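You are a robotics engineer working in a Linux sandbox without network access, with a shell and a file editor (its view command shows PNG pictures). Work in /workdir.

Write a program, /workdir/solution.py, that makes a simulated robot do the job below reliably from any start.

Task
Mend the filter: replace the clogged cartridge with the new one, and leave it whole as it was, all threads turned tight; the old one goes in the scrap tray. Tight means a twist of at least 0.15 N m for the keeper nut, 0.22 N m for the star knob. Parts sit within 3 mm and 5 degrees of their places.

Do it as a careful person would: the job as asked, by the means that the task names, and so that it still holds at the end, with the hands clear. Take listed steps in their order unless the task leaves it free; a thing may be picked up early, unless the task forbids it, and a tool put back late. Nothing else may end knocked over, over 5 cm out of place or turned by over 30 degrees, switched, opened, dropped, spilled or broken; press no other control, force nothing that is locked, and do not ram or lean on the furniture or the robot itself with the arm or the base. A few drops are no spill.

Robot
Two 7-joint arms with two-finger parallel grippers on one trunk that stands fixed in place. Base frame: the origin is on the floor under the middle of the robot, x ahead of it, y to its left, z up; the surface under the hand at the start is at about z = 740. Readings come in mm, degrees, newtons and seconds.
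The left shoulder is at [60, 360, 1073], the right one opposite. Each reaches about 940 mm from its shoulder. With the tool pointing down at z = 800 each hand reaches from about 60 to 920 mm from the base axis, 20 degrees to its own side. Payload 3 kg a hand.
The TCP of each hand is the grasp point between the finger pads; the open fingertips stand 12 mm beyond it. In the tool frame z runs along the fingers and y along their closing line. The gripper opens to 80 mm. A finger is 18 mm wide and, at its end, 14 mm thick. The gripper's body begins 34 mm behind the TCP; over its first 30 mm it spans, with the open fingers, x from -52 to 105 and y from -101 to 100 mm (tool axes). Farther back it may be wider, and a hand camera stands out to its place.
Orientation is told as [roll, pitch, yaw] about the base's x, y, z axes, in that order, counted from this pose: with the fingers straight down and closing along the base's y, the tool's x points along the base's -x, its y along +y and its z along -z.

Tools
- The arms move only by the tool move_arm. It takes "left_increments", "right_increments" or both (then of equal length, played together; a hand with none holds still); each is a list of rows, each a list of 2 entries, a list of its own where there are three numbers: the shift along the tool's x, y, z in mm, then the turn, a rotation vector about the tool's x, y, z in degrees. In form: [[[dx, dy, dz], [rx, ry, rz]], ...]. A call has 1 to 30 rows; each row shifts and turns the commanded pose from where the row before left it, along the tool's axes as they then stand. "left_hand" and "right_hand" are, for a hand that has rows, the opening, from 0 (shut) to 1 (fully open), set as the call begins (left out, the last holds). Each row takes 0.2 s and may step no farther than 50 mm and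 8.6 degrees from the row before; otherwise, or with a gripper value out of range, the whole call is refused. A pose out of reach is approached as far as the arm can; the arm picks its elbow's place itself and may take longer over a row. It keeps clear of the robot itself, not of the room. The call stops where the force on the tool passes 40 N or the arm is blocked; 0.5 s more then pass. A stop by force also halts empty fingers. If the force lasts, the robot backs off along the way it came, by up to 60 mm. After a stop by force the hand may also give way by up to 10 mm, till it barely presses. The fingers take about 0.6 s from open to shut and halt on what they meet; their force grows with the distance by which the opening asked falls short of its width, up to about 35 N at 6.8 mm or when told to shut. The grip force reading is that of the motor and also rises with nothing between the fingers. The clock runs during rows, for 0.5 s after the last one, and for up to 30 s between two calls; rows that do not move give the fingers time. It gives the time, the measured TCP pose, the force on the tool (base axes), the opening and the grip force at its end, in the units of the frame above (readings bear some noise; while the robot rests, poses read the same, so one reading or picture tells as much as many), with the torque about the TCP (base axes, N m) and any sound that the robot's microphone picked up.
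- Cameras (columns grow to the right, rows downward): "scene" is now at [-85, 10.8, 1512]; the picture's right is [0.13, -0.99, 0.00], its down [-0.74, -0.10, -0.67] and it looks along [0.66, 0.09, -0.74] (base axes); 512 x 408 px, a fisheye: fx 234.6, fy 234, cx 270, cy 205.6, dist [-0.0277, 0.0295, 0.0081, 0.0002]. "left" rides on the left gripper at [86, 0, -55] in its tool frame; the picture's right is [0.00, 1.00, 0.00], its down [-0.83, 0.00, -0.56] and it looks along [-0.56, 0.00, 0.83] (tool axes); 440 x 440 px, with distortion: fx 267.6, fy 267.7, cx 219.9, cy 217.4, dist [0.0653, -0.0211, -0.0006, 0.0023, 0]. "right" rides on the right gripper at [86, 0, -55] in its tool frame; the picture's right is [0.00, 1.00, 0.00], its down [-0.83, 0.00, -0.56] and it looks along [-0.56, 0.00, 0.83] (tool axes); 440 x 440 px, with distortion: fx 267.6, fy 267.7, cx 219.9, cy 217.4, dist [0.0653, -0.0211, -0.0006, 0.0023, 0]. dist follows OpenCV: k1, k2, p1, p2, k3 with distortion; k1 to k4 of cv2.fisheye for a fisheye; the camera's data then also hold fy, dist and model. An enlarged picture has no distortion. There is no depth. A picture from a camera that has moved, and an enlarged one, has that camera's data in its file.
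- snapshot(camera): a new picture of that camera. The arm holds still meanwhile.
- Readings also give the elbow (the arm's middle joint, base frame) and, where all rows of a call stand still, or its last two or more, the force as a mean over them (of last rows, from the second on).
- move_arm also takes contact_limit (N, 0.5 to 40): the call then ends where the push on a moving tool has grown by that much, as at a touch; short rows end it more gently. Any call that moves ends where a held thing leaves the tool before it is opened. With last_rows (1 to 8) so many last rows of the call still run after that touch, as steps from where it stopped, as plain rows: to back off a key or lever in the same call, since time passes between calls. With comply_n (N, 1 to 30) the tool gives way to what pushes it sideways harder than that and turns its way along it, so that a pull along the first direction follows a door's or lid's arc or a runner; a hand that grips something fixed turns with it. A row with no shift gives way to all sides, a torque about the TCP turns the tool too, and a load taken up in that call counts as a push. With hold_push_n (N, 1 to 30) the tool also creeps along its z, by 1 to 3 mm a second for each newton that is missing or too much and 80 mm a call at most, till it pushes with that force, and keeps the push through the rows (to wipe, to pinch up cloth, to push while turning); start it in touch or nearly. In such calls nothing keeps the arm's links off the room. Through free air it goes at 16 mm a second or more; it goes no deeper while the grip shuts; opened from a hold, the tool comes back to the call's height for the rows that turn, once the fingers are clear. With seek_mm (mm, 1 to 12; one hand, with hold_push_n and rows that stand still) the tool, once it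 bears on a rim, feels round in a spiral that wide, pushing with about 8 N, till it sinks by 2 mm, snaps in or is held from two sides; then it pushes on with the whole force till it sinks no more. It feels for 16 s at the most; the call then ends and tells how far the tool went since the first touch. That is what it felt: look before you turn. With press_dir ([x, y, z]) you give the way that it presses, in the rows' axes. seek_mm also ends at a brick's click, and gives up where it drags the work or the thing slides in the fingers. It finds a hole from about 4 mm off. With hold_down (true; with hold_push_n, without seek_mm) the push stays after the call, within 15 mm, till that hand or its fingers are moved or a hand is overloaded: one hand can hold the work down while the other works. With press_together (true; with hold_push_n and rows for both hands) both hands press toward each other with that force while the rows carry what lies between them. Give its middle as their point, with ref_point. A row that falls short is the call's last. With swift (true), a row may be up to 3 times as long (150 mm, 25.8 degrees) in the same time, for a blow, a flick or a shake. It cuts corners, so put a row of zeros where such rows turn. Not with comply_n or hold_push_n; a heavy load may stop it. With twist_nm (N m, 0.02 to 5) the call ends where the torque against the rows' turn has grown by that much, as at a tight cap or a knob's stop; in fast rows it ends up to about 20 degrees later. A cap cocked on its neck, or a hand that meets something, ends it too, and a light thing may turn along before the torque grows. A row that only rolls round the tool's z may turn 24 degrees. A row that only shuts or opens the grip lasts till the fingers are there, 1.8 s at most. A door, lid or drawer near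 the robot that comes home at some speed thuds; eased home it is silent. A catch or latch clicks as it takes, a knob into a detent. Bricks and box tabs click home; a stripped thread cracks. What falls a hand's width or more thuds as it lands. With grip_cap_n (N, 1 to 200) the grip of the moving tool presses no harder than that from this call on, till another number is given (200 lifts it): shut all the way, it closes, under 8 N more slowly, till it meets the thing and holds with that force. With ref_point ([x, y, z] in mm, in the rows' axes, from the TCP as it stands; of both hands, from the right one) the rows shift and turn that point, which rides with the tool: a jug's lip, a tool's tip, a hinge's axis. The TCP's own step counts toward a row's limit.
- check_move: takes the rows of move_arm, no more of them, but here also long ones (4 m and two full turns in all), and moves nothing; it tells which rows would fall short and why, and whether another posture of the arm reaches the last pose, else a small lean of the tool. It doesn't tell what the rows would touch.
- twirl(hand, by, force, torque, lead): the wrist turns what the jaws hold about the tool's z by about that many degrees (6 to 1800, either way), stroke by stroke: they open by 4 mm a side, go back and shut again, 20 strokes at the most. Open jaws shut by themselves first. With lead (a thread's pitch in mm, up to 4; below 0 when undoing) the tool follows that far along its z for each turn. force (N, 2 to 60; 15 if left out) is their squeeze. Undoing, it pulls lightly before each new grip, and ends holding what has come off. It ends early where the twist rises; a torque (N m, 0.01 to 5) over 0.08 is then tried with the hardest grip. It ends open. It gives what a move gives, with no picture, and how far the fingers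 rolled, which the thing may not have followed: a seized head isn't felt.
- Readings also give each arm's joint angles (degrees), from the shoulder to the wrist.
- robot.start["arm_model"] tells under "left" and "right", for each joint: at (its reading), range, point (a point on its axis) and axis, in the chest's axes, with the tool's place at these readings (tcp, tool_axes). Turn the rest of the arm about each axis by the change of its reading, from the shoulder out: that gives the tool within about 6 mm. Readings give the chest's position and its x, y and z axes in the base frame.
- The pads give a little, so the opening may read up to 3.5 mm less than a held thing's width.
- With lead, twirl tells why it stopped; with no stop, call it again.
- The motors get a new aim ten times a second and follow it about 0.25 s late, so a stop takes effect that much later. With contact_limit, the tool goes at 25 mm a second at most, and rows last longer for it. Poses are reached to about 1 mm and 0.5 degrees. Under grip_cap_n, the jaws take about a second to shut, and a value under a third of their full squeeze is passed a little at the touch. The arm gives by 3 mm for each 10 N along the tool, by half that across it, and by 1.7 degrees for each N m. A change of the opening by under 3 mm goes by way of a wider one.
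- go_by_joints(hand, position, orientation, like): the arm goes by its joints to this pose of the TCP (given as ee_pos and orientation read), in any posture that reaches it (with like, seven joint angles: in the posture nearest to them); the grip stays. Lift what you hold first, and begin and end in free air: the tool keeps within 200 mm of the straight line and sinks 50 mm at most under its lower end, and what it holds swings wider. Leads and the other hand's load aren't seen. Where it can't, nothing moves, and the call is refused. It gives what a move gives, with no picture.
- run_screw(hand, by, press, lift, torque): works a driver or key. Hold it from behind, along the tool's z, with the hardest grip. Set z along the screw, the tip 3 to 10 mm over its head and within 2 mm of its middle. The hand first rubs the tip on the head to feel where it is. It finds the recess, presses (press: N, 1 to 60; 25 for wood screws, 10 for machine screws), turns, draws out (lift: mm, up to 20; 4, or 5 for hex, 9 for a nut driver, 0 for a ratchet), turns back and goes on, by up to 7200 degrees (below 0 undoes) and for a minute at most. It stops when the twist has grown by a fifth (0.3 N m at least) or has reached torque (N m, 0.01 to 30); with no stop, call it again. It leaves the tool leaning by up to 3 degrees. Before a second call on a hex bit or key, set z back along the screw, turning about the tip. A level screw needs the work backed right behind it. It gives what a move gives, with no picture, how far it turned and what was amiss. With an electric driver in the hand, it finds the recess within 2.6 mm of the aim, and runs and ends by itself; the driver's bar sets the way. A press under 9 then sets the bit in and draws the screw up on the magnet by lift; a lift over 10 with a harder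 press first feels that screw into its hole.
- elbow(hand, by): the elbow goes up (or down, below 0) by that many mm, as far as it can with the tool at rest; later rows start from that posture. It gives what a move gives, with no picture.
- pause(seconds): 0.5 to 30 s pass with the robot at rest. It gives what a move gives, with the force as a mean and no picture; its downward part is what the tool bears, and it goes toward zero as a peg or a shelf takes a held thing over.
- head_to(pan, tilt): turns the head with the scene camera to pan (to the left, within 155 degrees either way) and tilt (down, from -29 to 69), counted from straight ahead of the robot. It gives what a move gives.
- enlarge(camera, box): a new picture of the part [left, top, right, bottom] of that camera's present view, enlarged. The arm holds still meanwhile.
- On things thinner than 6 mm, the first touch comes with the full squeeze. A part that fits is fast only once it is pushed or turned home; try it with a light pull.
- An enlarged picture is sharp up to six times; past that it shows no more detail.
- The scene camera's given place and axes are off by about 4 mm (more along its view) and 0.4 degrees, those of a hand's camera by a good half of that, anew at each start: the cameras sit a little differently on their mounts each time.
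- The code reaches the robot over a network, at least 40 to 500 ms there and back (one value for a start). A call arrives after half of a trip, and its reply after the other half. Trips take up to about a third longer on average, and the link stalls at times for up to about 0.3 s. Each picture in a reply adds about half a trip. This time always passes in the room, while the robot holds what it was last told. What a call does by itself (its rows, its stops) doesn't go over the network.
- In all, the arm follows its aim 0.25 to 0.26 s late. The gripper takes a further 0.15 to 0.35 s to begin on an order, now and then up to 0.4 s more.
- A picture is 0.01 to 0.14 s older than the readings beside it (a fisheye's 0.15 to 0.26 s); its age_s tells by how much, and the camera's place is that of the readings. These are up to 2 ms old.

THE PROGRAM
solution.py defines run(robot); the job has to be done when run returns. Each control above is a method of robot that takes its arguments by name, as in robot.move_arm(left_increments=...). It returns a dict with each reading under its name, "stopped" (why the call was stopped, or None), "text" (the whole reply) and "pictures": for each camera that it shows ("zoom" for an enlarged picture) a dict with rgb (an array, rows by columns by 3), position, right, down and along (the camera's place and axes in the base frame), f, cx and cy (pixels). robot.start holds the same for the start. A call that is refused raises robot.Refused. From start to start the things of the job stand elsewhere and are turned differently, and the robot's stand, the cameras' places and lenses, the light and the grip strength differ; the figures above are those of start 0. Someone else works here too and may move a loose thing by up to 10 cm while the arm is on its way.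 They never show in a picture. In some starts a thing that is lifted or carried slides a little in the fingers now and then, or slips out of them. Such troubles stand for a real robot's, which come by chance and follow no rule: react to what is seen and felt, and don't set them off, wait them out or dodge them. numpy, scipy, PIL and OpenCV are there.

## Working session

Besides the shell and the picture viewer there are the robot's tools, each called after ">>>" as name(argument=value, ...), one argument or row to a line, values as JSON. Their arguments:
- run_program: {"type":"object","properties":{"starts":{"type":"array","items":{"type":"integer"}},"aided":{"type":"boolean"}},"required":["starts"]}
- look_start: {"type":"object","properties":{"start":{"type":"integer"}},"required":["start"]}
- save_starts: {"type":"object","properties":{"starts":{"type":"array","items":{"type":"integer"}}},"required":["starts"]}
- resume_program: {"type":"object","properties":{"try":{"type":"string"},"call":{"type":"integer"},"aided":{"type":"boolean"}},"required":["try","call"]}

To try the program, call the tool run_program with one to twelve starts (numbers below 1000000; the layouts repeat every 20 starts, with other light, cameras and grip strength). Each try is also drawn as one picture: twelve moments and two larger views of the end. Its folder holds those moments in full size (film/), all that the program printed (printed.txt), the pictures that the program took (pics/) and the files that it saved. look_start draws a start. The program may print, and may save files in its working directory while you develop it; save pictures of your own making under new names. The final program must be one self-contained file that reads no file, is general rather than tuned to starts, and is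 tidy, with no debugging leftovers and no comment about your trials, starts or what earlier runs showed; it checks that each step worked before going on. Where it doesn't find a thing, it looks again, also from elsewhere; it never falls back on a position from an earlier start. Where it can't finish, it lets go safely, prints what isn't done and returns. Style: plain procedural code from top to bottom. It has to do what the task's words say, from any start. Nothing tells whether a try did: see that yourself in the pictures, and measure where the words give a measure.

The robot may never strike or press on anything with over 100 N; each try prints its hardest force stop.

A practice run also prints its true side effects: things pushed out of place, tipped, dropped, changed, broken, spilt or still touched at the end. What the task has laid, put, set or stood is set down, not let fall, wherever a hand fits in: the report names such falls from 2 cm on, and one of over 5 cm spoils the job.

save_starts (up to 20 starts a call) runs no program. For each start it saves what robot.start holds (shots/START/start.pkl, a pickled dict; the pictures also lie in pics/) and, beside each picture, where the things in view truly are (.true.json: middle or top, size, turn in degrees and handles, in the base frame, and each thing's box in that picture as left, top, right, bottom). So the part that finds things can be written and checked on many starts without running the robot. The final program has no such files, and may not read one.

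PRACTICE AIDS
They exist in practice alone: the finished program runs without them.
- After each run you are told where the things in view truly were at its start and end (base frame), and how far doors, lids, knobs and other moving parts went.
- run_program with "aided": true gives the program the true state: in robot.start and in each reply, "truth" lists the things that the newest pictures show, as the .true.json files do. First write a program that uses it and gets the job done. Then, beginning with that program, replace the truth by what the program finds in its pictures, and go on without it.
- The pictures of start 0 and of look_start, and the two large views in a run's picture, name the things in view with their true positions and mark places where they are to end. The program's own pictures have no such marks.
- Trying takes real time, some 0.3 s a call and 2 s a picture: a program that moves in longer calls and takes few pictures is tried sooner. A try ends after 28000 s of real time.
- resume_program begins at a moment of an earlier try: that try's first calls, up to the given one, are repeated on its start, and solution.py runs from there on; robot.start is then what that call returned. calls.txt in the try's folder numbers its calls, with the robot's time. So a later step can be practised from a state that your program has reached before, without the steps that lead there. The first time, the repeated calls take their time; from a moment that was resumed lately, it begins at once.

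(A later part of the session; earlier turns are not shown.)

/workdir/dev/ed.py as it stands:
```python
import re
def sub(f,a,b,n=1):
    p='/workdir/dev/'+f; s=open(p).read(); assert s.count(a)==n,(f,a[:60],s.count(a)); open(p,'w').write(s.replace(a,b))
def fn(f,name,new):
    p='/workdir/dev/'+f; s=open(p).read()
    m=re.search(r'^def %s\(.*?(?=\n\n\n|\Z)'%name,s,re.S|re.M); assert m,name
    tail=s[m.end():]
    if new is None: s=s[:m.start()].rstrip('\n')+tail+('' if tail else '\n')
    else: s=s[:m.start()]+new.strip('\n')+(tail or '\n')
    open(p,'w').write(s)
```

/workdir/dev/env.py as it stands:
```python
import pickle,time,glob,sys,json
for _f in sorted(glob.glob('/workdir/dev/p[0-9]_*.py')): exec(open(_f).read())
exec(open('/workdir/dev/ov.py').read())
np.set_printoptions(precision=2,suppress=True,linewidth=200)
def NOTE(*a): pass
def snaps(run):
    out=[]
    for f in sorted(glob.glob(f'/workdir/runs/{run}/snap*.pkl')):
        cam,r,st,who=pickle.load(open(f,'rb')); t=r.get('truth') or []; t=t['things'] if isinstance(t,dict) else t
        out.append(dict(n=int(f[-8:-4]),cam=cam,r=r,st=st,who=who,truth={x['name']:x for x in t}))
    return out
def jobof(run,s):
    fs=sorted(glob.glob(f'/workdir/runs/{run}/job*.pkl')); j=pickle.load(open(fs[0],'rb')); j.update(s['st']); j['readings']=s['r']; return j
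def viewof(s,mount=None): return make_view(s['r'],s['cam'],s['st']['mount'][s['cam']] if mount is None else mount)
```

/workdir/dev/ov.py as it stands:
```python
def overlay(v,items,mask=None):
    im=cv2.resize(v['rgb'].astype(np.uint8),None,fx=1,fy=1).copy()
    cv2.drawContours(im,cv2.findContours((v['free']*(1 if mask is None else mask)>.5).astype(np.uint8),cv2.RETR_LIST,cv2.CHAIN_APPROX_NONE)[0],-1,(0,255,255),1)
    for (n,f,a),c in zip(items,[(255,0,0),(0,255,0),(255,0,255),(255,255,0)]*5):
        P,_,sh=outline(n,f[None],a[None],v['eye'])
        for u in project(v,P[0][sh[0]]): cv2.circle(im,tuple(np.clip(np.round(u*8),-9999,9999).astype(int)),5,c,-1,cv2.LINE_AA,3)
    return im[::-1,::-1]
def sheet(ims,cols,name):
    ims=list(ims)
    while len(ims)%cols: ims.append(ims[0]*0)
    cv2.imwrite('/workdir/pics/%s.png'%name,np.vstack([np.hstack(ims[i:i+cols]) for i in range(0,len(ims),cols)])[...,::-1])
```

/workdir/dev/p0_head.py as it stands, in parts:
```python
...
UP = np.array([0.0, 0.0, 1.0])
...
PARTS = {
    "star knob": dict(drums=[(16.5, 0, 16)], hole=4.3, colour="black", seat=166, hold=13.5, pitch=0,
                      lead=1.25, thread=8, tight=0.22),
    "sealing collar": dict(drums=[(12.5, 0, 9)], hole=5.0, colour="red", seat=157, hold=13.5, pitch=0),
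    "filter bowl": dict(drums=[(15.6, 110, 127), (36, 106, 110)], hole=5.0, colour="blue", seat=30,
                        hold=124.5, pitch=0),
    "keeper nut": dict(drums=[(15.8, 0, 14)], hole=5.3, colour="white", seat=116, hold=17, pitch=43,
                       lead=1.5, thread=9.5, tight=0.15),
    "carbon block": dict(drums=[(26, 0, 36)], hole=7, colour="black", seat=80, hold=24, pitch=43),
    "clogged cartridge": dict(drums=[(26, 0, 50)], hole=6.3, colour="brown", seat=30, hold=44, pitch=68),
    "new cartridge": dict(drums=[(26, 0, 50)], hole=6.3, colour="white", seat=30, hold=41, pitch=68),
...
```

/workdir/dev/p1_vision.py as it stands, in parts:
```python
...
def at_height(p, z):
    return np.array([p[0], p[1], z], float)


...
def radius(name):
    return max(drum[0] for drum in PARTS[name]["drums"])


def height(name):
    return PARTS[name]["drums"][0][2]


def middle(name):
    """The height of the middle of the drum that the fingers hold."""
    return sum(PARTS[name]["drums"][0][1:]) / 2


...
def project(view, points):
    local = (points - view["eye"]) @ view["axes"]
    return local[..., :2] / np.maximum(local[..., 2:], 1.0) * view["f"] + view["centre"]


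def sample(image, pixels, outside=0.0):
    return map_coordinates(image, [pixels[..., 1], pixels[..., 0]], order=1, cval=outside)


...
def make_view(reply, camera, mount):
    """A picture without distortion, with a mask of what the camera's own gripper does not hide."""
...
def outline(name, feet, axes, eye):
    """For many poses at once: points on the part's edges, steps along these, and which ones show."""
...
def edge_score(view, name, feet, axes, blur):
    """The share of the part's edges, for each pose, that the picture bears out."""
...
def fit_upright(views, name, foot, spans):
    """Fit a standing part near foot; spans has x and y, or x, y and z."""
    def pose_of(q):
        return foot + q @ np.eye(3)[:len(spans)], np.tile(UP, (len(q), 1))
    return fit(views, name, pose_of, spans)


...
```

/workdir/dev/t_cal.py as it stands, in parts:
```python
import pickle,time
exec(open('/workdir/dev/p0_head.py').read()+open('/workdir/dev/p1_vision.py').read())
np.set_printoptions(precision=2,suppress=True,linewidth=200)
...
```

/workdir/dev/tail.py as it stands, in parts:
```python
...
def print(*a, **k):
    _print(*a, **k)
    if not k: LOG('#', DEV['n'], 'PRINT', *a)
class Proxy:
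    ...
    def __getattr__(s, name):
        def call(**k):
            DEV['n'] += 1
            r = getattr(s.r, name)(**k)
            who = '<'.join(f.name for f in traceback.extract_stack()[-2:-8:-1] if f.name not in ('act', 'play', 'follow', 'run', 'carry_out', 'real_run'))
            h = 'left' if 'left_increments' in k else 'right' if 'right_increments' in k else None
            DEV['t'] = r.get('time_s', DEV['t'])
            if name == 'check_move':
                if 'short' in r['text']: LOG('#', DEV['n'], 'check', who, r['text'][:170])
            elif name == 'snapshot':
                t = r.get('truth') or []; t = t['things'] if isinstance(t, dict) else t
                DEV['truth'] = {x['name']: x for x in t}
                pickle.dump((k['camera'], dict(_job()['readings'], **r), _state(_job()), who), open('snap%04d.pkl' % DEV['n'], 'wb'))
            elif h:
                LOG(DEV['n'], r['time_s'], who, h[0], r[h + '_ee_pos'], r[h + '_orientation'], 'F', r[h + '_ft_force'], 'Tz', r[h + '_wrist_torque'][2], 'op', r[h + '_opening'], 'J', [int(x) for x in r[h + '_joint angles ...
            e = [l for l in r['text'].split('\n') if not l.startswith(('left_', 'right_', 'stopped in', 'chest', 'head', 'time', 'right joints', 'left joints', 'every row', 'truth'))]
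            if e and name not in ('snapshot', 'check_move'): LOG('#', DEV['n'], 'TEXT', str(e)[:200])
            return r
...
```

```bash
cd /workdir; for s in 0 3 5 7 8 11 13 19; do echo == $s; grep -E "mount|rough" runs/016_start$s/log.txt | cut -c1-150; done; for s in 11 13; do grep -E "check|TEXT" runs/016_start$s/log.txt | cut -c1-250; done;  cut -c1-170 runs/016_start11/log.txt | grep -v '^#'
```

```text
== 0
# 11 rough filter bowl 0.00/0.53 [0.5 0.6 2.6] t0 TRUE ([685.0, 0.0, 833.0], 0)
# 56 mount left 8 [-1.89 -0.18 -3.96 -0.16  0.06 -0.07] [684.67  -0.98 922.45] 0.10721380238036461
# 56 mount right 8 [-1.14 -0.76 -3.92 -0.36  0.09  0.25] [684.93   0.28 921.5 ] 0.21179282146259837
# 123 PRINT Setback: the left arm did not get through: stopped in row 1 (left hand): the force on the tool passed its limit at 40 N (the readings are 
# 132 PRINT Setback: the left arm did not get through: stopped in row 1 (left hand): the force on the tool passed its limit at 40 N (the readings are 
# 141 PRINT Setback: the left arm did not get through: stopped in row 1 (left hand): the force on the tool passed its limit at 40 N (the readings are 
450 1074.0 stroke<screw_on<put_on r [685.0, -0.1, 871.8] [-0.1, 43.2, -134.6] F [2.9, 2.5, 0.1] Tz -0.09 op 31.0 J [11, 42, 28, 99, 82, -5, 76] STOP s
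620 1377.4 stroke<screw_on<put_on l [684.4, -0.7, 919.4] [-0.4, 0.4, -121.9] F [-0.2, -1.6, 0.3] Tz 0.08 op 31.7 J [13, 42, 22, 81, -17, 59, -82] STOP
== 3
# 11 rough filter bowl 0.00/0.48 [1.  0.9 1.8] t0 TRUE ([685.0, 0.0, 833.0], 0)
# 56 mount left 8 [-2.18 -1.65 -0.93 -0.36  0.14  0.69] [684.38  -0.46 921.58] 0.1291271545115844
# 56 mount right 8 [-0.52 -1.7  -2.8  -0.43 -0.17  0.09] [685.03  -0.1  921.7 ] 0.24410897680440516
# 484 PRINT Setback: the right arm did not get through: out of reach.
== 5
# 11 rough filter bowl 0.00/0.50 [0.9 0.4 1.8] t0 TRUE ([635.0, 150.0, 833.0], 0)
# 56 mount left 8 [-3.21  0.84  1.85 -0.41  0.25  0.02] [636.04 149.87 922.75] 0.2096451702082405
# 56 mount right 8 [-0.97 -1.95 -6.21 -0.4  -0.04  0.25] [634.82 150.19 921.72] 0.43370581106832434
== 7
# 11 rough filter bowl 0.00/0.53 [-2.5 -2.   9.4] t0 TRUE ([735.0, 50.0, 833.0], 0)
# 43 mount left 8 [ 0.24  0.85 -3.55 -0.18  0.25 -0.01] [735.63  50.36 922.64] 0.24999324915129156
# 43 mount right 4 [-0.79 -0.3   1.09 -0.03  0.31  0.11] [734.45  50.56 920.06] 0.10191997855120682
532 1314.0 stroke<screw_on<put_on r [734.9, 51.3, 871.8] [0.1, 43.4, -87.5] F [-0.1, -0.5, 0.6] Tz -0.28 op 30.0 J [16, 53, 12, 75, 44, 44, 79] STOP s
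696 1635.0 stroke<screw_on<put_on l [734.9, 49.9, 920.1] [-0.2, 0.0, -110.7] F [-2.5, 0.1, 2.8] Tz -0.07 op 33.1 J [10, 46, 20, 74, -16, 62, -77] STOP
== 8
# 11 rough filter bowl 0.00/0.47 [0.1 0.9 1.9] t0 TRUE ([635.0, 50.0, 833.0], 0)
# 56 mount left 8 [ 0.23 -4.58  1.18 -0.85 -0.09  0.14] [635.86  49.72 921.29] 0.29091578555653724
# 56 mount right 8 [-1.17 -1.95 -8.36 -0.62  0.01  0.01] [634.72  50.29 923.34] 0.2551791653318203
481 1235.7 stroke<screw_on<put_on r [634.3, 50.5, 876.9] [-0.4, 43.1, -52.8] F [0.2, 1.7, 1.7] Tz -0.14 op 30.7 J [10, 49, 21, 80, 28, 65, 63] STOP st
659 1883.3 stroke<screw_on<put_on r [634.6, 50.6, 875.9] [-0.3, 42.9, -55.0] F [-0.5, 0.0, 1.4] Tz -0.11 op 30.7 J [14, 47, 15, 81, 34, 64, 62] STOP s
908 2628.0 stroke<screw_on<put_on r [634.9, 50.0, 876.4] [0.0, 43.1, -67.0] F [0.1, -0.3, 0.2] Tz -0.29 op 29.5 J [14, 43, 15, 90, 42, 53, 65] STOP st
# 932 PRINT Setback: the left arm did not get through: stopped in row 1 (left hand): the force on the tool passed its limit at 40 N (the readings are 
1126 3047.0 stroke<screw_on<put_on l [634.4, 49.2, 917.9] [0.2, 0.0, -127.0] F [-0.1, 0.0, 1.6] Tz -0.05 op 32.9 J [4, 30, 27, 102, -17, 50, -87] STOP
== 11
# 8 rough filter bowl 0.00/0.56 [-3.5 -5.9 14.4] t0 TRUE ([735.0, 100.0, 833.0], 0)
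# 40 mount left 8 [0. 0. 0. 0. 0. 0.] [731.46  94.05 935.95] inf
== 13
# 11 rough filter bowl 0.00/0.50 [-2.3 -2.6 12.5] t0 TRUE ([685.0, 100.0, 833.0], 0)
# 56 mount left 8 [0. 0. 0. 0. 0. 0.] [682.69  97.4  934.02] inf
== 19
# 11 rough filter bowl 0.00/0.50 [-1.9  4.  10.6] t0 TRUE ([635.0, -50.0, 833.0], 0)
# 56 mount left 8 [ 0.22 -2.7   3.43 -0.54 -0.03  0.14] [635.11 -48.86 921.76] 0.1105655333343023
# 56 mount right 8 [ 0.1  -0.91 -3.6  -0.71  0.13  0.19] [634.51 -50.15 921.47] 0.4228241162549118
485 1192.3 stroke<screw_on<put_on r [634.8, -49.5, 872.0] [0.3, 42.5, -56.0] F [-1.2, 0.2, 1.9] Tz -0.13 op 30.9 J [-9, 45, 34, 94, 19, 58, 62] STOP s
# 543 PRINT Setback: the left arm did not get through: stopped in row 1 (left hand): the force on the tool passed its limit at 40 N (the readings are 
885 1742.0 stroke<screw_on<put_on l [634.8, -50.3, 919.6] [0.2, -0.2, -130.0] F [-1.2, -0.6, -0.7] Tz 0.02 op 33.0 J [-103, -54, 122, 85, 47, 67, -118
1 2.2 survey l [431.3, 450.4, 1133.2] [-0.1, -0.1, 0.0] F [0.3, -0.8, -0.3] Tz 0.02 op 80.2 J [-6, -32, -6, 140, -3, 71, -10] 
2 5.2 survey r [429.5, -449.1, 1132.7] [0.0, 0.0, 0.1] F [0.1, 0.7, 0.5] Tz 0.01 op 80.1 J [4, -33, -14, 140, -8, 71, -6] 
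7 12.5 travel<views_from<calibrate r [667.0, -56.5, 1039.2] [0.2, 43.0, -110.0] F [0.6, 0.3, 0.2] Tz -0.01 op 80.1 J [16, 15, 7, 112, 56, 34, 89] 
10 15.6 travel<views_from<calibrate r [732.4, 92.6, 968.0] [-0.1, 42.8, -120.2] F [0.0, -0.9, -0.3] Tz -0.04 op 80.1 J [31, 40, 4, 85, 48, 20, 112] 
13 17.9 travel<views_from<calibrate r [730.9, 94.0, 968.0] [0.3, 43.1, -84.9] F [0.6, 0.1, 0.7] Tz 0.0 op 80.1 J [20, 48, 10, 69, 41, 52, 88] 
16 22.5 travel<retire<travel r [432.0, -451.6, 1132.4] [0.2, 0.2, 0.2] F [0.1, 0.0, -0.3] Tz 0.01 op 80.1 J [0, -32, -12, 140, -6, 71, -7] 
18 25.9 travel<views_from<calibrate l [674.5, 114.9, 1095.2] [0.0, 0.1, -21.5] F [-0.1, -0.1, 0.0] Tz -0.01 op 80.2 J [11, 19, 11, 88, -4, 72, 2] 
21 31.1 travel<views_from<calibrate l [674.0, 255.5, 1052.8] [-0.3, 42.9, 109.6] F [0.6, 0.1, 0.0] Tz 0.01 op 80.2 J [1, 8, 0, 116, 54, 50, 76] 
24 33.4 travel<views_from<calibrate l [730.5, 92.7, 969.2] [0.3, 43.1, 120.0] F [-0.1, -0.5, -0.1] Tz -0.01 op 80.2 J [13, 27, 7, 104, 61, 26, 87] 
27 35.9 travel<views_from<calibrate l [731.7, 95.4, 967.1] [-0.4, 42.8, 85.1] F [-1.1, 0.3, 0.2] Tz 0.03 op 80.2 J [7, 35, 7, 89, 46, 58, 72] 
30 38.5 travel<views_from<calibrate l [732.1, 93.4, 969.2] [0.0, 0.1, 68.3] F [0.5, 0.5, 0.0] Tz 0.0 op 80.2 J [26, 37, -6, 80, 4, 63, 87] 
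33 42.2 travel<views_from<calibrate l [731.2, 93.9, 966.6] [0.3, 0.0, -21.6] F [0.0, -0.1, 0.2] Tz -0.02 op 80.2 J [15, 37, 7, 80, -5, 62, 3] 
36 46.0 travel<views_from<calibrate l [731.3, 94.7, 968.7] [-0.1, -0.1, -111.5] F [-0.7, 0.1, 0.5] Tz 0.01 op 80.2 J [4, 38, 22, 80, -15, 64, -81] 
39 49.7 travel<views_from<calibrate l [731.5, 93.8, 966.7] [0.1, 0.2, 158.3] F [0.3, 0.1, 0.0] Tz -0.01 op 80.2 J [-5, 42, 37, 79, -26, 66, -166] 
42 56.8 travel<retire<withdraw l [431.2, 450.8, 1136.3] [0.0, 0.0, -0.2] F [-0.3, 0.1, -0.3] Tz -0.01 op 80.2 J [-38, -34, 20, 139, 12, 73, -25] 
```

View /workdir/runs/016_start0/film.png

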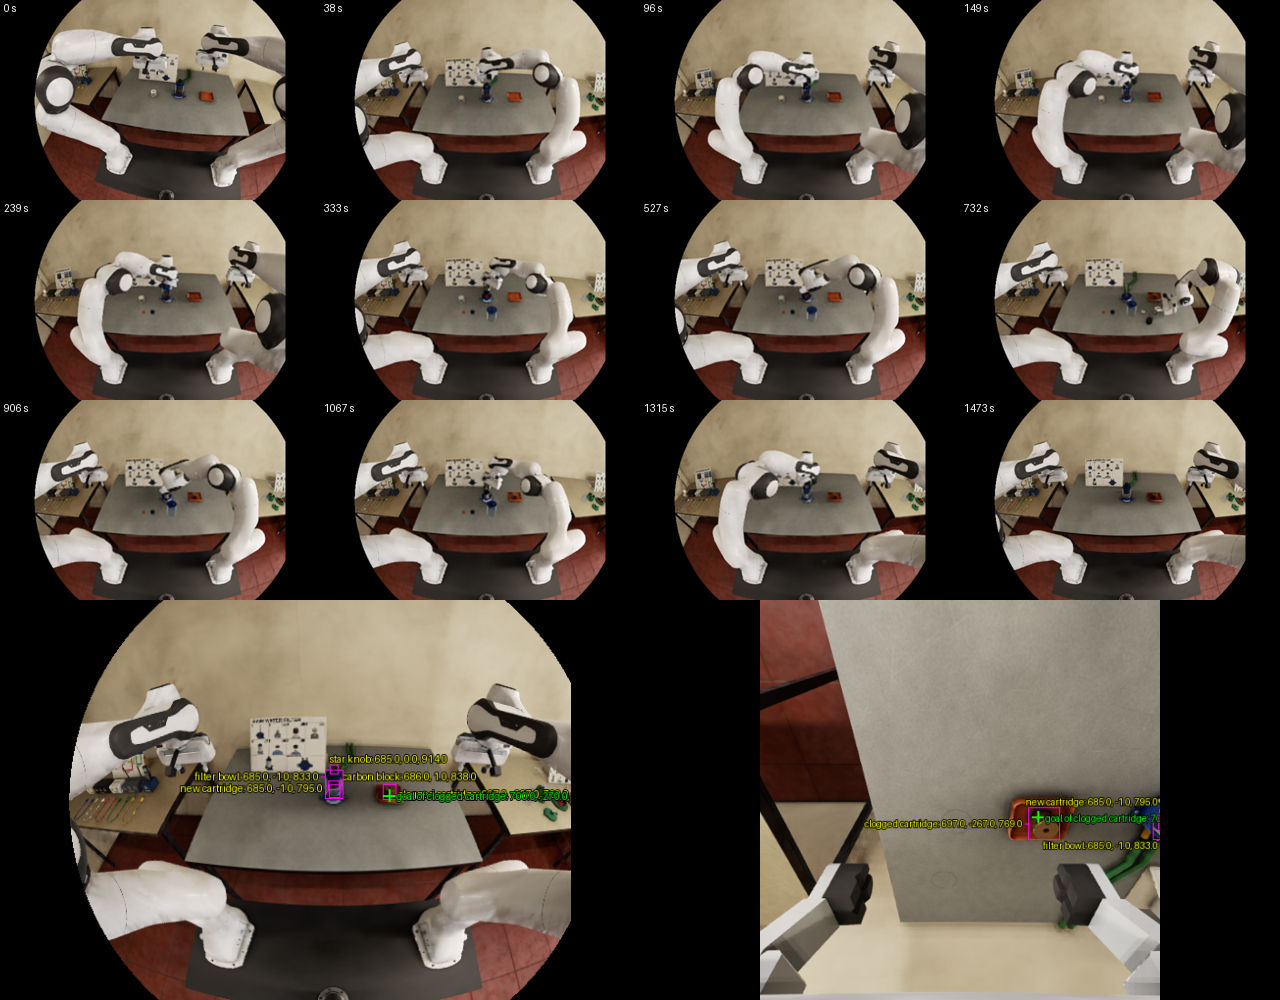

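```bash
cd /workdir && cat > dev/lg.py <<'E'
import sys,re
# lg.py run from to [-v]
run,a,b=sys.argv[1],int(sys.argv[2]),int(sys.argv[3])
for l in open(f'/workdir/runs/{run}/log.txt'):
    m=re.match(r'#? ?(\d+) ',l)
    if m and a<=int(m.group(1))<=b:
        if '-j' not in sys.argv: l=re.sub(r' J \[.*?\]','',l)
        l=re.sub(r'STOP stopped in row (\d+) \(\w+ hand\): the (force on the tool )?(.{14}).*',r'STOP \1 \3',l)
        l=re.sub(r'(\w+<\w+)(<\w+)+',r'\1',l).replace(', ',' '); l=re.sub(r' +',' ',l)
        print(l.rstrip()[:190])
E
python3 dev/lg.py 016_start0 118 134; echo; python3 dev/lg.py 016_start19 534 560
```

```text
# 118 loose sealing collar 0.76/0.76 [-0.5 0.1 0.5] t0 | 0.46/0.46 [-6.5 3.6 8.5] t90 TRUE ([520.0 199.0 744.0] 0)
# 118 step take_off filter bowl t 233.4
120 236.6 travel<go l [683.4 -0.6 926.0] [0.2 0.1 -29.8] F [-0.2 -0.1 0.4] Tz -0.01 op 52.8
121 239.2 reach_round<pull_off l [686.5 -1.4 895.2] [-0.2 -0.3 -30.3] F [-0.4 -1.3 2.1] Tz 0.01 op 52.8
122 240.3 settle<reach_round l [684.9 -1.3 895.3] [0.0 0.4 -29.8] F [1.4 0.9 2.8] Tz 0.02 op 52.9
123 241.4 close_on<pull_off l [684.9 -1.2 895.6] [0.1 0.2 -29.7] F [-0.5 1.4 1.7] Tz -0.03 op 31.6 STOP 1 passed its lim
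# 123 TEXT ['stops so far: 1 the hardest at 40 N']
# 123 PRINT Setback: the left arm did not get through: stopped in row 1 (left hand): the force on the tool passed its limit at 40 N (the readings are from after the stop); the commanded pose
124 242.4 let_go<free_hand l [684.9 -1.3 895.5] [0.1 0.3 -29.7] F [-0.1 -0.3 -0.8] Tz 0.01 op 45.6
# 124 TEXT ['stops so far: 1 the hardest at 40 N']
# 125 TEXT ['stops so far: 1 the hardest at 40 N']
127 246.2 travel<go l [684.4 -2.0 920.3] [0.1 0.2 -29.7] F [0.6 -0.3 -0.6] Tz -0.01 op 45.6
# 127 TEXT ['stops so far: 1 the hardest at 40 N']
128 247.2 travel<go l [684.1 -0.7 927.0] [0.1 0.2 -30.3] F [-0.3 0.0 -0.7] Tz 0.01 op 53.5
# 128 TEXT ['stops so far: 1 the hardest at 40 N']
129 249.8 reach_round<pull_off l [686.4 -1.0 895.1] [-0.2 -0.1 -29.7] F [0.6 -1.4 2.6] Tz 0.0 op 53.5
# 129 TEXT ['stops so far: 1 the hardest at 40 N']
130 250.8 settle<reach_round l [684.5 0.3 895.2] [0.0 -0.1 -30.2] F [0.0 1.2 1.9] Tz -0.02 op 53.5
# 130 TEXT ['stops so far: 1 the hardest at 40 N']
131 251.9 settle<reach_round l [684.7 -0.5 895.2] [0.0 0.0 -30.1] F [-0.8 1.9 5.0] Tz -0.01 op 53.1
# 131 TEXT ['stops so far: 1 the hardest at 40 N']
132 253.0 close_on<pull_off l [685.0 -0.5 895.5] [0.2 0.0 -29.6] F [0.6 0.4 0.7] Tz 0.03 op 50.1 STOP 1 passed its lim
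# 132 TEXT ['stops so far: 2 the hardest at 40 N']
# 132 PRINT Setback: the left arm did not get through: stopped in row 1 (left hand): the force on the tool passed its limit at 40 N (the readings are from after the stop); the commanded pose
133 254.0 let_go<free_hand l [684.7 -0.8 895.3] [0.2 0.0 -29.6] F [-0.4 0.0 0.5] Tz -0.04 op 62.1
# 133 TEXT ['stops so far: 2 the hardest at 40 N']
# 134 TEXT ['stops so far: 2 the hardest at 40 N']

# 534 loose filter bowl 0.54/0.54 [ 1.1 -1. 0.1] t0 | 0.41/0.41 [100.6 -99.5 -27.4] t90 TRUE ([440.0 -100.0 803.0] 0)
536 1251.1 travel<take_up l [432.8 -88.9 953.6] [0.0 0.2 -50.6] F [-0.2 0.5 -0.1] Tz -0.01 op 80.3
# 537 loose filter bowl 0.55/0.55 [-0.3 1.1 0.1] t0 | 0.30/0.30 [ 21.6 -22.5 -27.4] t90 TRUE ([440.0 -100.0 803.0] 0)
539 1253.9 travel<take_up l [439.1 -98.3 892.7] [0.0 -0.3 -50.6] F [-0.1 -0.9 0.3] Tz 0.01 op 55.3
# 541 loose filter bowl 0.42/0.42 [-0.9 0.7 0.1] t0 | 0.28/0.28 [ 35.7 -34. -27.4] t90 TRUE ([440.0 -100.0 803.0] 0)
# 541 loose filter bowl 0.42/0.42 [-0.8 0.7 0.1] t0 | 0.30/0.30 [ -19.4 -118.2 -27.4] t90 TRUE ([440.0 -100.0 803.0] 0)
542 1258.2 pick_up<fetch l [438.5 -98.9 865.4] [0.0 -0.2 -50.1] F [-1.3 1.0 3.2] Tz 0.01 op 55.3
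543 1259.4 close_on<pick_up l [439.0 -99.1 866.2] [-0.2 -0.5 -50.1] F [0.1 0.4 0.2] Tz 0.03 op 36.9 STOP 1 passed its lim
# 543 TEXT ['stops so far: 1 the hardest at 40 N']
# 543 PRINT Setback: the left arm did not get through: stopped in row 1 (left hand): the force on the tool passed its limit at 40 N (the readings are from after the stop); the commanded pose
544 1261.0 let_go<free_hand l [438.7 -99.2 865.2] [0.1 -0.1 -50.2] F [0.2 0.0 1.1] Tz 0.02 op 51.2
# 544 TEXT ['stops so far: 1 the hardest at 40 N']
# 545 TEXT ['stops so far: 1 the hardest at 40 N']
547 1265.2 travel<take_up l [438.7 -99.1 872.0] [0.1 -0.1 -50.2] F [-0.2 -0.1 -0.9] Tz -0.04 op 48.1
# 547 TEXT ['stops so far: 1 the hardest at 40 N']
548 1266.8 travel<take_up l [439.2 -98.8 892.1] [0.1 -0.1 -50.2] F [-0.5 -0.7 0.0] Tz 0.01 op 55.3
# 548 TEXT ['stops so far: 1 the hardest at 40 N']
# 550 loose filter bowl 0.41/0.41 [-0.4 0.8 0.1] t0 | 0.30/0.30 [ 36.4 -33.1 -27.4] t90 TRUE ([442.0 -100.0 803.0] 0)
# 550 loose filter bowl 0.41/0.41 [-0.5 0.9 0.1] t0 | 0.31/0.31 [ -17. -119.6 -27.4] t90 TRUE ([442.0 -100.0 803.0] 0)
552 1270.6 travel<take_up l [372.9 -17.9 967.5] [-0.2 0.1 -50.2] F [0.2 -0.2 -0.3] Tz 0.02 op 80.3
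# 552 TEXT ['stops so far: 1 the hardest at 40 N']
# 553 loose filter bowl 0.52/0.52 [ 0.6 -1.2 0.1] t0 | 0.40/0.41 [100.3 -99.4 -27.4] t90 TRUE ([442.0 -100.0 803.0] 0)
555 1273.7 travel<take_up l [433.2 -88.5 951.8] [-0.1 0.2 -50.2] F [0.1 -0.3 0.7] Tz 0.01 op 80.3
# 555 TEXT ['stops so far: 1 the hardest at 40 N']
# 556 loose filter bowl 0.54/0.54 [-0.9 0.7 0.1] t0 | 0.30/0.30 [ 17.9 -25.2 -27.4] t90 TRUE ([442.0 -100.0 803.0] 0)
558 1276.5 travel<take_up l [442.8 -99.6 893.7] [0.0 -0.3 -50.7] F [0.1 -0.1 -0.2] Tz 0.01 op 55.0
# 558 TEXT ['stops so far: 1 the hardest at 40 N']
# 560 loose filter bowl 0.41/0.41 [-1.4 0.5 0.1] t0 | 0.25/0.32 [ 76.7 -113.3 -27.4] t90 TRUE ([442.0 -100.0 803.0] 0)
# 560 loose filter bowl 0.41/0.41 [-1.4 0.5 0.1] t0 | 0.25/0.32 [ 76.9 -113.1 -27.4] t90 TRUE ([442.0 -100.0 803.0] 0)
```

```bash
cd /workdir && sed -i "s/'every row', 'truth'))\]/'every row', 'truth', 'stops so far'))]/" dev/tail.py && sed -i 's/^    if m and a<=/    if "stops so far" in l: continue\n    if m and a<=/' dev/lg.py && cat >> dev/env.py <<'E'
def viewof(s,mount=None):
    v=make_view(s['r'],s['cam'],s['st']['mount'][s['cam']] if mount is None else mount)
    return dict(v,eye=v['eye']+s['st'].get('bias',{}).get(s['cam'],0))
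def crop(v,items,c=None,hh=110,size=440,gamma=.7):
    n,f,a=items[0]; c=project(v,f+a*middle(n)) if c is None else c; k=size/2/hh
    A=np.array([[k,0,-k*(c[0]-hh)],[0,k,-k*(c[1]-hh)]])
    im=cv2.warpAffine((255*(v['rgb']/255)**gamma).astype(np.uint8),A,(size,size),flags=cv2.INTER_CUBIC)
    for (n,f,a),col in zip(items,[(0,255,0),(255,0,0),(255,0,255),(255,255,0)]*4):
        P,_,sh=outline(n,f[None],a[None],v['eye'])
        for u in project(v,P[0][sh[0]]): cv2.circle(im,tuple(np.clip(np.round(A@np.r_[u,1]),-9999,9999).astype(int)),1,col,-1)
    return im[::-1,::-1]
E
cat > /tmp/a.py <<'E'
exec(open('/workdir/dev/env.py').read())
D={n:[] for n in PARTS}
for st in (0,3,5,7,8,19):
    for s in snaps(f'016_start{st}'):
        if s['n']<57 or s['cam']=='scene': continue
        v=None
        for n,t in s['truth'].items():
            if n in PARTS and t['tilt']<2 and abs(t['centre'][2]-740-height(n)/2)<1.5:
                v=v or viewof(s); foot=at_height(t['centre'],740.); p=project(v,foot+middle(n)*UP); d=np.linalg.norm(foot+middle(n)*UP-v['eye'])
                if d<230 and (abs(p-220)<150).all() and sample(v['free'],p[None])[0]>.5 and len([1 for x in D[n] if x[2]==st])<5: D[n].append((v,foot,st))
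ims=[]
for n,L in D.items():
    if not L: continue
    def ev(): return np.mean([edge_score(v,n,f[None],UP[None],1.)[0] for (v,_,_),f in zip(L,F)])
    P=PARTS[n]; P['drums']=[list(d) for d in P['drums']]
    for it in range(3):
        F=[fit_upright([v],n,f,[2.5,2.5])[0] for v,f,_ in L]
        if it==0: print(n,len(L),'before',round(ev(),3),P['drums'],P['hole'])
        for d in P['drums']:
            for i in range(3):
                if d[i]==0: continue
                b=d[i]; sc=[]
                for x in np.arange(-4,4.1,.2): d[i]=b+x; sc.append(ev())
                d[i]=round(float(b+np.arange(-4,4.1,.2)[np.argmax(sc)]),1)
        b=P['hole']; sc=[]
        for x in np.arange(-1.5,1.6,.1): P['hole']=b+x; sc.append(ev())
        P['hole']=round(float(b+np.arange(-1.5,1.6,.1)[np.argmax(sc)]),1)
    print('    after',round(ev(),3),P['drums'],P['hole'])
    for k in (0,-1): ims.append(crop(L[k][0],[(n,F[k],UP)],hh=90 if radius(n)>20 else 50,size=330))
sheet(ims,4,'a')
E
python3 /tmp/a.py
```

```text
star knob 22 before 0.723 [[16.5, 0, 16]] 4.3
    after 0.725 [[16.5, 0, 16.0]] 4.2
sealing collar 18 before 0.719 [[12.5, 0, 9]] 5.0
    after 0.76 [[12.9, 0, 9.0]] 4.7
filter bowl 23 before 0.492 [[15.6, 110, 127], [36, 106, 110]] 5.0
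    after 0.72 [[16.0, 112.8, 127.6], [36.8, 108.6, 114.2]] 4.7
keeper nut 24 before 0.754 [[15.8, 0, 14]] 5.3
    after 0.766 [[15.8, 0, 13.6]] 5.1
carbon block 20 before 0.704 [[26, 0, 36]] 7
    after 0.713 [[26.0, 0, 36.2]] 6.1
clogged cartridge 3 before 0.672 [[26, 0, 50]] 6.3
    after 0.737 [[26.6, 0, 50.2]] 6.2
new cartridge 28 before 0.696 [[26, 0, 50]] 6.3
    after 0.698 [[26.0, 0, 50.0]] 6.2
```

View /workdir/pics/a.png

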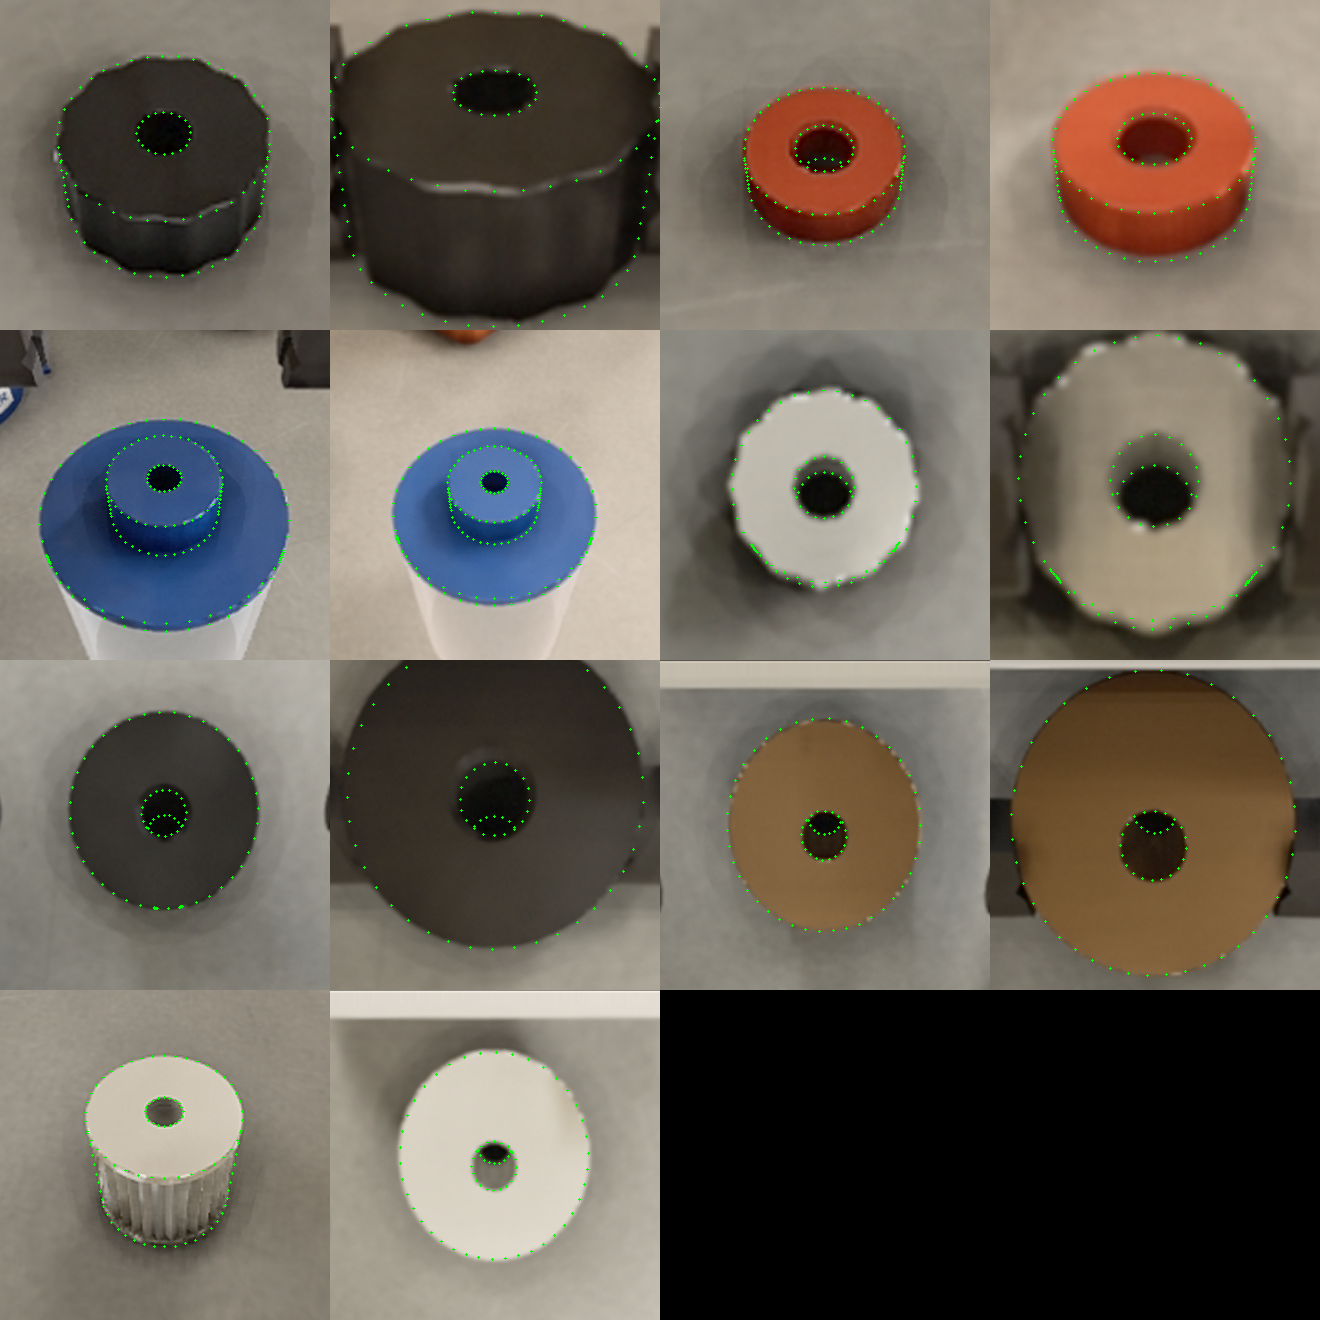

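```bash
cd /workdir && cat > /tmp/e.py <<'E'
exec(open('/workdir/dev/ed.py').read())
sub('p0_head.py','drums=[(12.5, 0, 9)], hole=5.0','drums=[(12.9, 0, 9)], hole=4.7')
sub('p0_head.py','drums=[(15.6, 110, 127), (36, 106, 110)], hole=5.0','drums=[(16, 113, 127), (37, 109, 113)], hole=4.7')
sub('p0_head.py','drums=[(15.8, 0, 14)], hole=5.3','drums=[(15.8, 0, 14)], hole=5.1')
sub('p0_head.py','hole=7,','hole=6.2,'); sub('p0_head.py','hole=6.3,','hole=6.2,',2); sub('p0_head.py','hole=4.3,','hole=4.2,')
sub('p0_head.py','hold=124.5','hold=128'); sub('p0_head.py','seat=166, hold=13.5','seat=166, hold=15'); sub('p0_head.py','seat=157, hold=13.5','seat=157, hold=14.2')
E
python3 /tmp/e.py; for s in 0 3 5 7 8 19; do echo == $s; grep -E "^# [0-9]+ rod " runs/016_start$s/log.txt | cut -c1-120 | head -9; done
```

```text
== 0
# 356 rod new cartridge 0.42/0.65 [-0.3 -0.1  2.2] t0 TRUE ([685.0, -1.0, 795.0], 0)
# 380 rod carbon block 0.70/0.51 [-0.2 -1.   2.7] t0 TRUE ([686.0, 1.0, 838.0], 0)
# 475 rod keeper nut 0.38/0.66 [-0.2 -0.7  0.4] t0 TRUE ([685.0, 0.0, 863.0], 0)
# 511 rod filter bowl 0.55/0.47 [-1.1 -0.1 -0.2] t0 TRUE ([685.0, -1.0, 833.0], 0)
# 579 rod sealing collar 0.59/0.53 [-0.5 -0.4  0.7] t0 TRUE ([685.0, 1.0, 901.0], 0)
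# 697 rod star knob 0.75/0.48 [ 0.4 -0.3 -0.6] t0 TRUE ([685.0, 0.0, 914.0], 0)
== 3
# 328 rod new cartridge 0.07/0.63 [-0.2  0.4  0.2] t0 TRUE ([685.0, -1.0, 795.0], 0)
# 333 rod new cartridge 0.07/0.64 [-0.4  0.2  0.2] t0 TRUE ([685.0, -1.0, 795.0], 0)
== 5
# 333 rod new cartridge 0.06/0.65 [0.6 0.5 2.4] t0 TRUE ([635.0, 149.0, 795.0], 0)
# 338 rod new cartridge 0.05/0.60 [0.3 0.4 1.6] t0 TRUE ([635.0, 149.0, 795.0], 0)
== 7
# 308 rod new cartridge 0.08/0.67 [0.  0.8 1.1] t0 TRUE ([735.0, 49.0, 795.0], 0)
# 313 rod new cartridge 0.09/0.65 [0.  1.8 0.2] t0 TRUE ([735.0, 49.0, 795.0], 0)
# 386 rod new cartridge 0.63/0.68 [0.8 0.5 0.1] t0 TRUE ([735.0, 49.0, 795.0], 0)
# 389 rod new cartridge 0.64/0.69 [1.  0.5 0.2] t0 TRUE ([735.0, 49.0, 795.0], 0)
# 413 rod carbon block 0.81/0.56 [ 0.   1.2 -0.9] t0 TRUE ([735.0, 50.0, 838.0], 0)
# 544 rod keeper nut 0.53/0.65 [-0.5  1.1 -0.9] t0 TRUE ([735.0, 50.0, 863.0], 0)
# 570 rod filter bowl 0.42/0.44 [ 0.3 -0.2 -3.1] t0 TRUE ([734.0, 51.0, 833.0], 0)
# 639 rod sealing collar 0.61/0.55 [-1.2  0.5  1.4] t0 TRUE ([736.0, 51.0, 901.0], 0)
# 642 rod sealing collar 0.60/0.57 [-1.5  0.2  2.3] t0 TRUE ([736.0, 51.0, 901.0], 0)
== 8
# 309 rod new cartridge 0.38/0.65 [-0.4 -1.6  2.6] t0 TRUE ([635.0, 51.0, 795.0], 0)
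# 333 rod carbon block 0.71/0.63 [ 1.  -0.3  2.3] t0 TRUE ([635.0, 51.0, 838.0], 0)
# 425 rod keeper nut 0.31/0.54 [ 0.2 -0.1  2.7] t0 TRUE ([635.0, 50.0, 872.0], 0)
# 505 rod keeper nut 0.29/0.54 [ 0.3 -0.3  4.3] t0 TRUE ([635.0, 50.0, 863.0], 0)
# 683 rod keeper nut 0.30/0.53 [ 0.1 -0.5  4.6] t0 TRUE ([635.0, 50.0, 863.0], 0)
# 847 rod keeper nut 0.34/0.52 [0.2 0.  2.6] t0 TRUE ([635.0, 50.0, 872.0], 0)
# 924 rod keeper nut 0.29/0.52 [ 0.1 -0.1  3.3] t0 TRUE ([635.0, 50.0, 863.0], 0)
# 960 rod filter bowl 0.46/0.45 [ 0.2  0.  -1.2] t0 TRUE ([635.0, 51.0, 833.0], 0)
# 1084 rod sealing collar 0.61/0.49 [-0.2  1.   2.5] t0 TRUE ([635.0, 50.0, 901.0], 0)
== 19
# 301 rod new cartridge 0.02/0.61 [0.2 0.5 1.5] t0 TRUE ([634.0, -51.0, 795.0], 0)
# 306 rod new cartridge 0.02/0.60 [-0.   0.5  1.7] t0 TRUE ([634.0, -51.0, 795.0], 0)
# 380 rod new cartridge 0.56/0.71 [-0.2  0.5  1. ] t0 TRUE ([634.0, -51.0, 795.0], 0)
# 383 rod new cartridge 0.56/0.70 [-0.2  0.5  1.2] t0 TRUE ([634.0, -51.0, 795.0], 0)
# 407 rod carbon block 0.73/0.61 [-0.   1.4  0.4] t0 TRUE ([634.0, -50.0, 838.0], 0)
# 505 rod keeper nut 0.25/0.66 [-0.3  0.7  1.2] t0 TRUE ([635.0, -50.0, 863.0], 0)
# 791 rod filter bowl 0.55/0.47 [-0.5  1.1 -0.6] t0 TRUE ([635.0, -50.0, 833.0], 0)
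# 842 rod sealing collar 0.56/0.50 [0.3 0.5 1.8] t0 TRUE ([635.0, -49.0, 901.0], 0)
# 928 rod star knob 0.73/0.49 [-0.8  0.3 -0.8] t0 TRUE ([635.0, -50.0, 914.0], 0)
```

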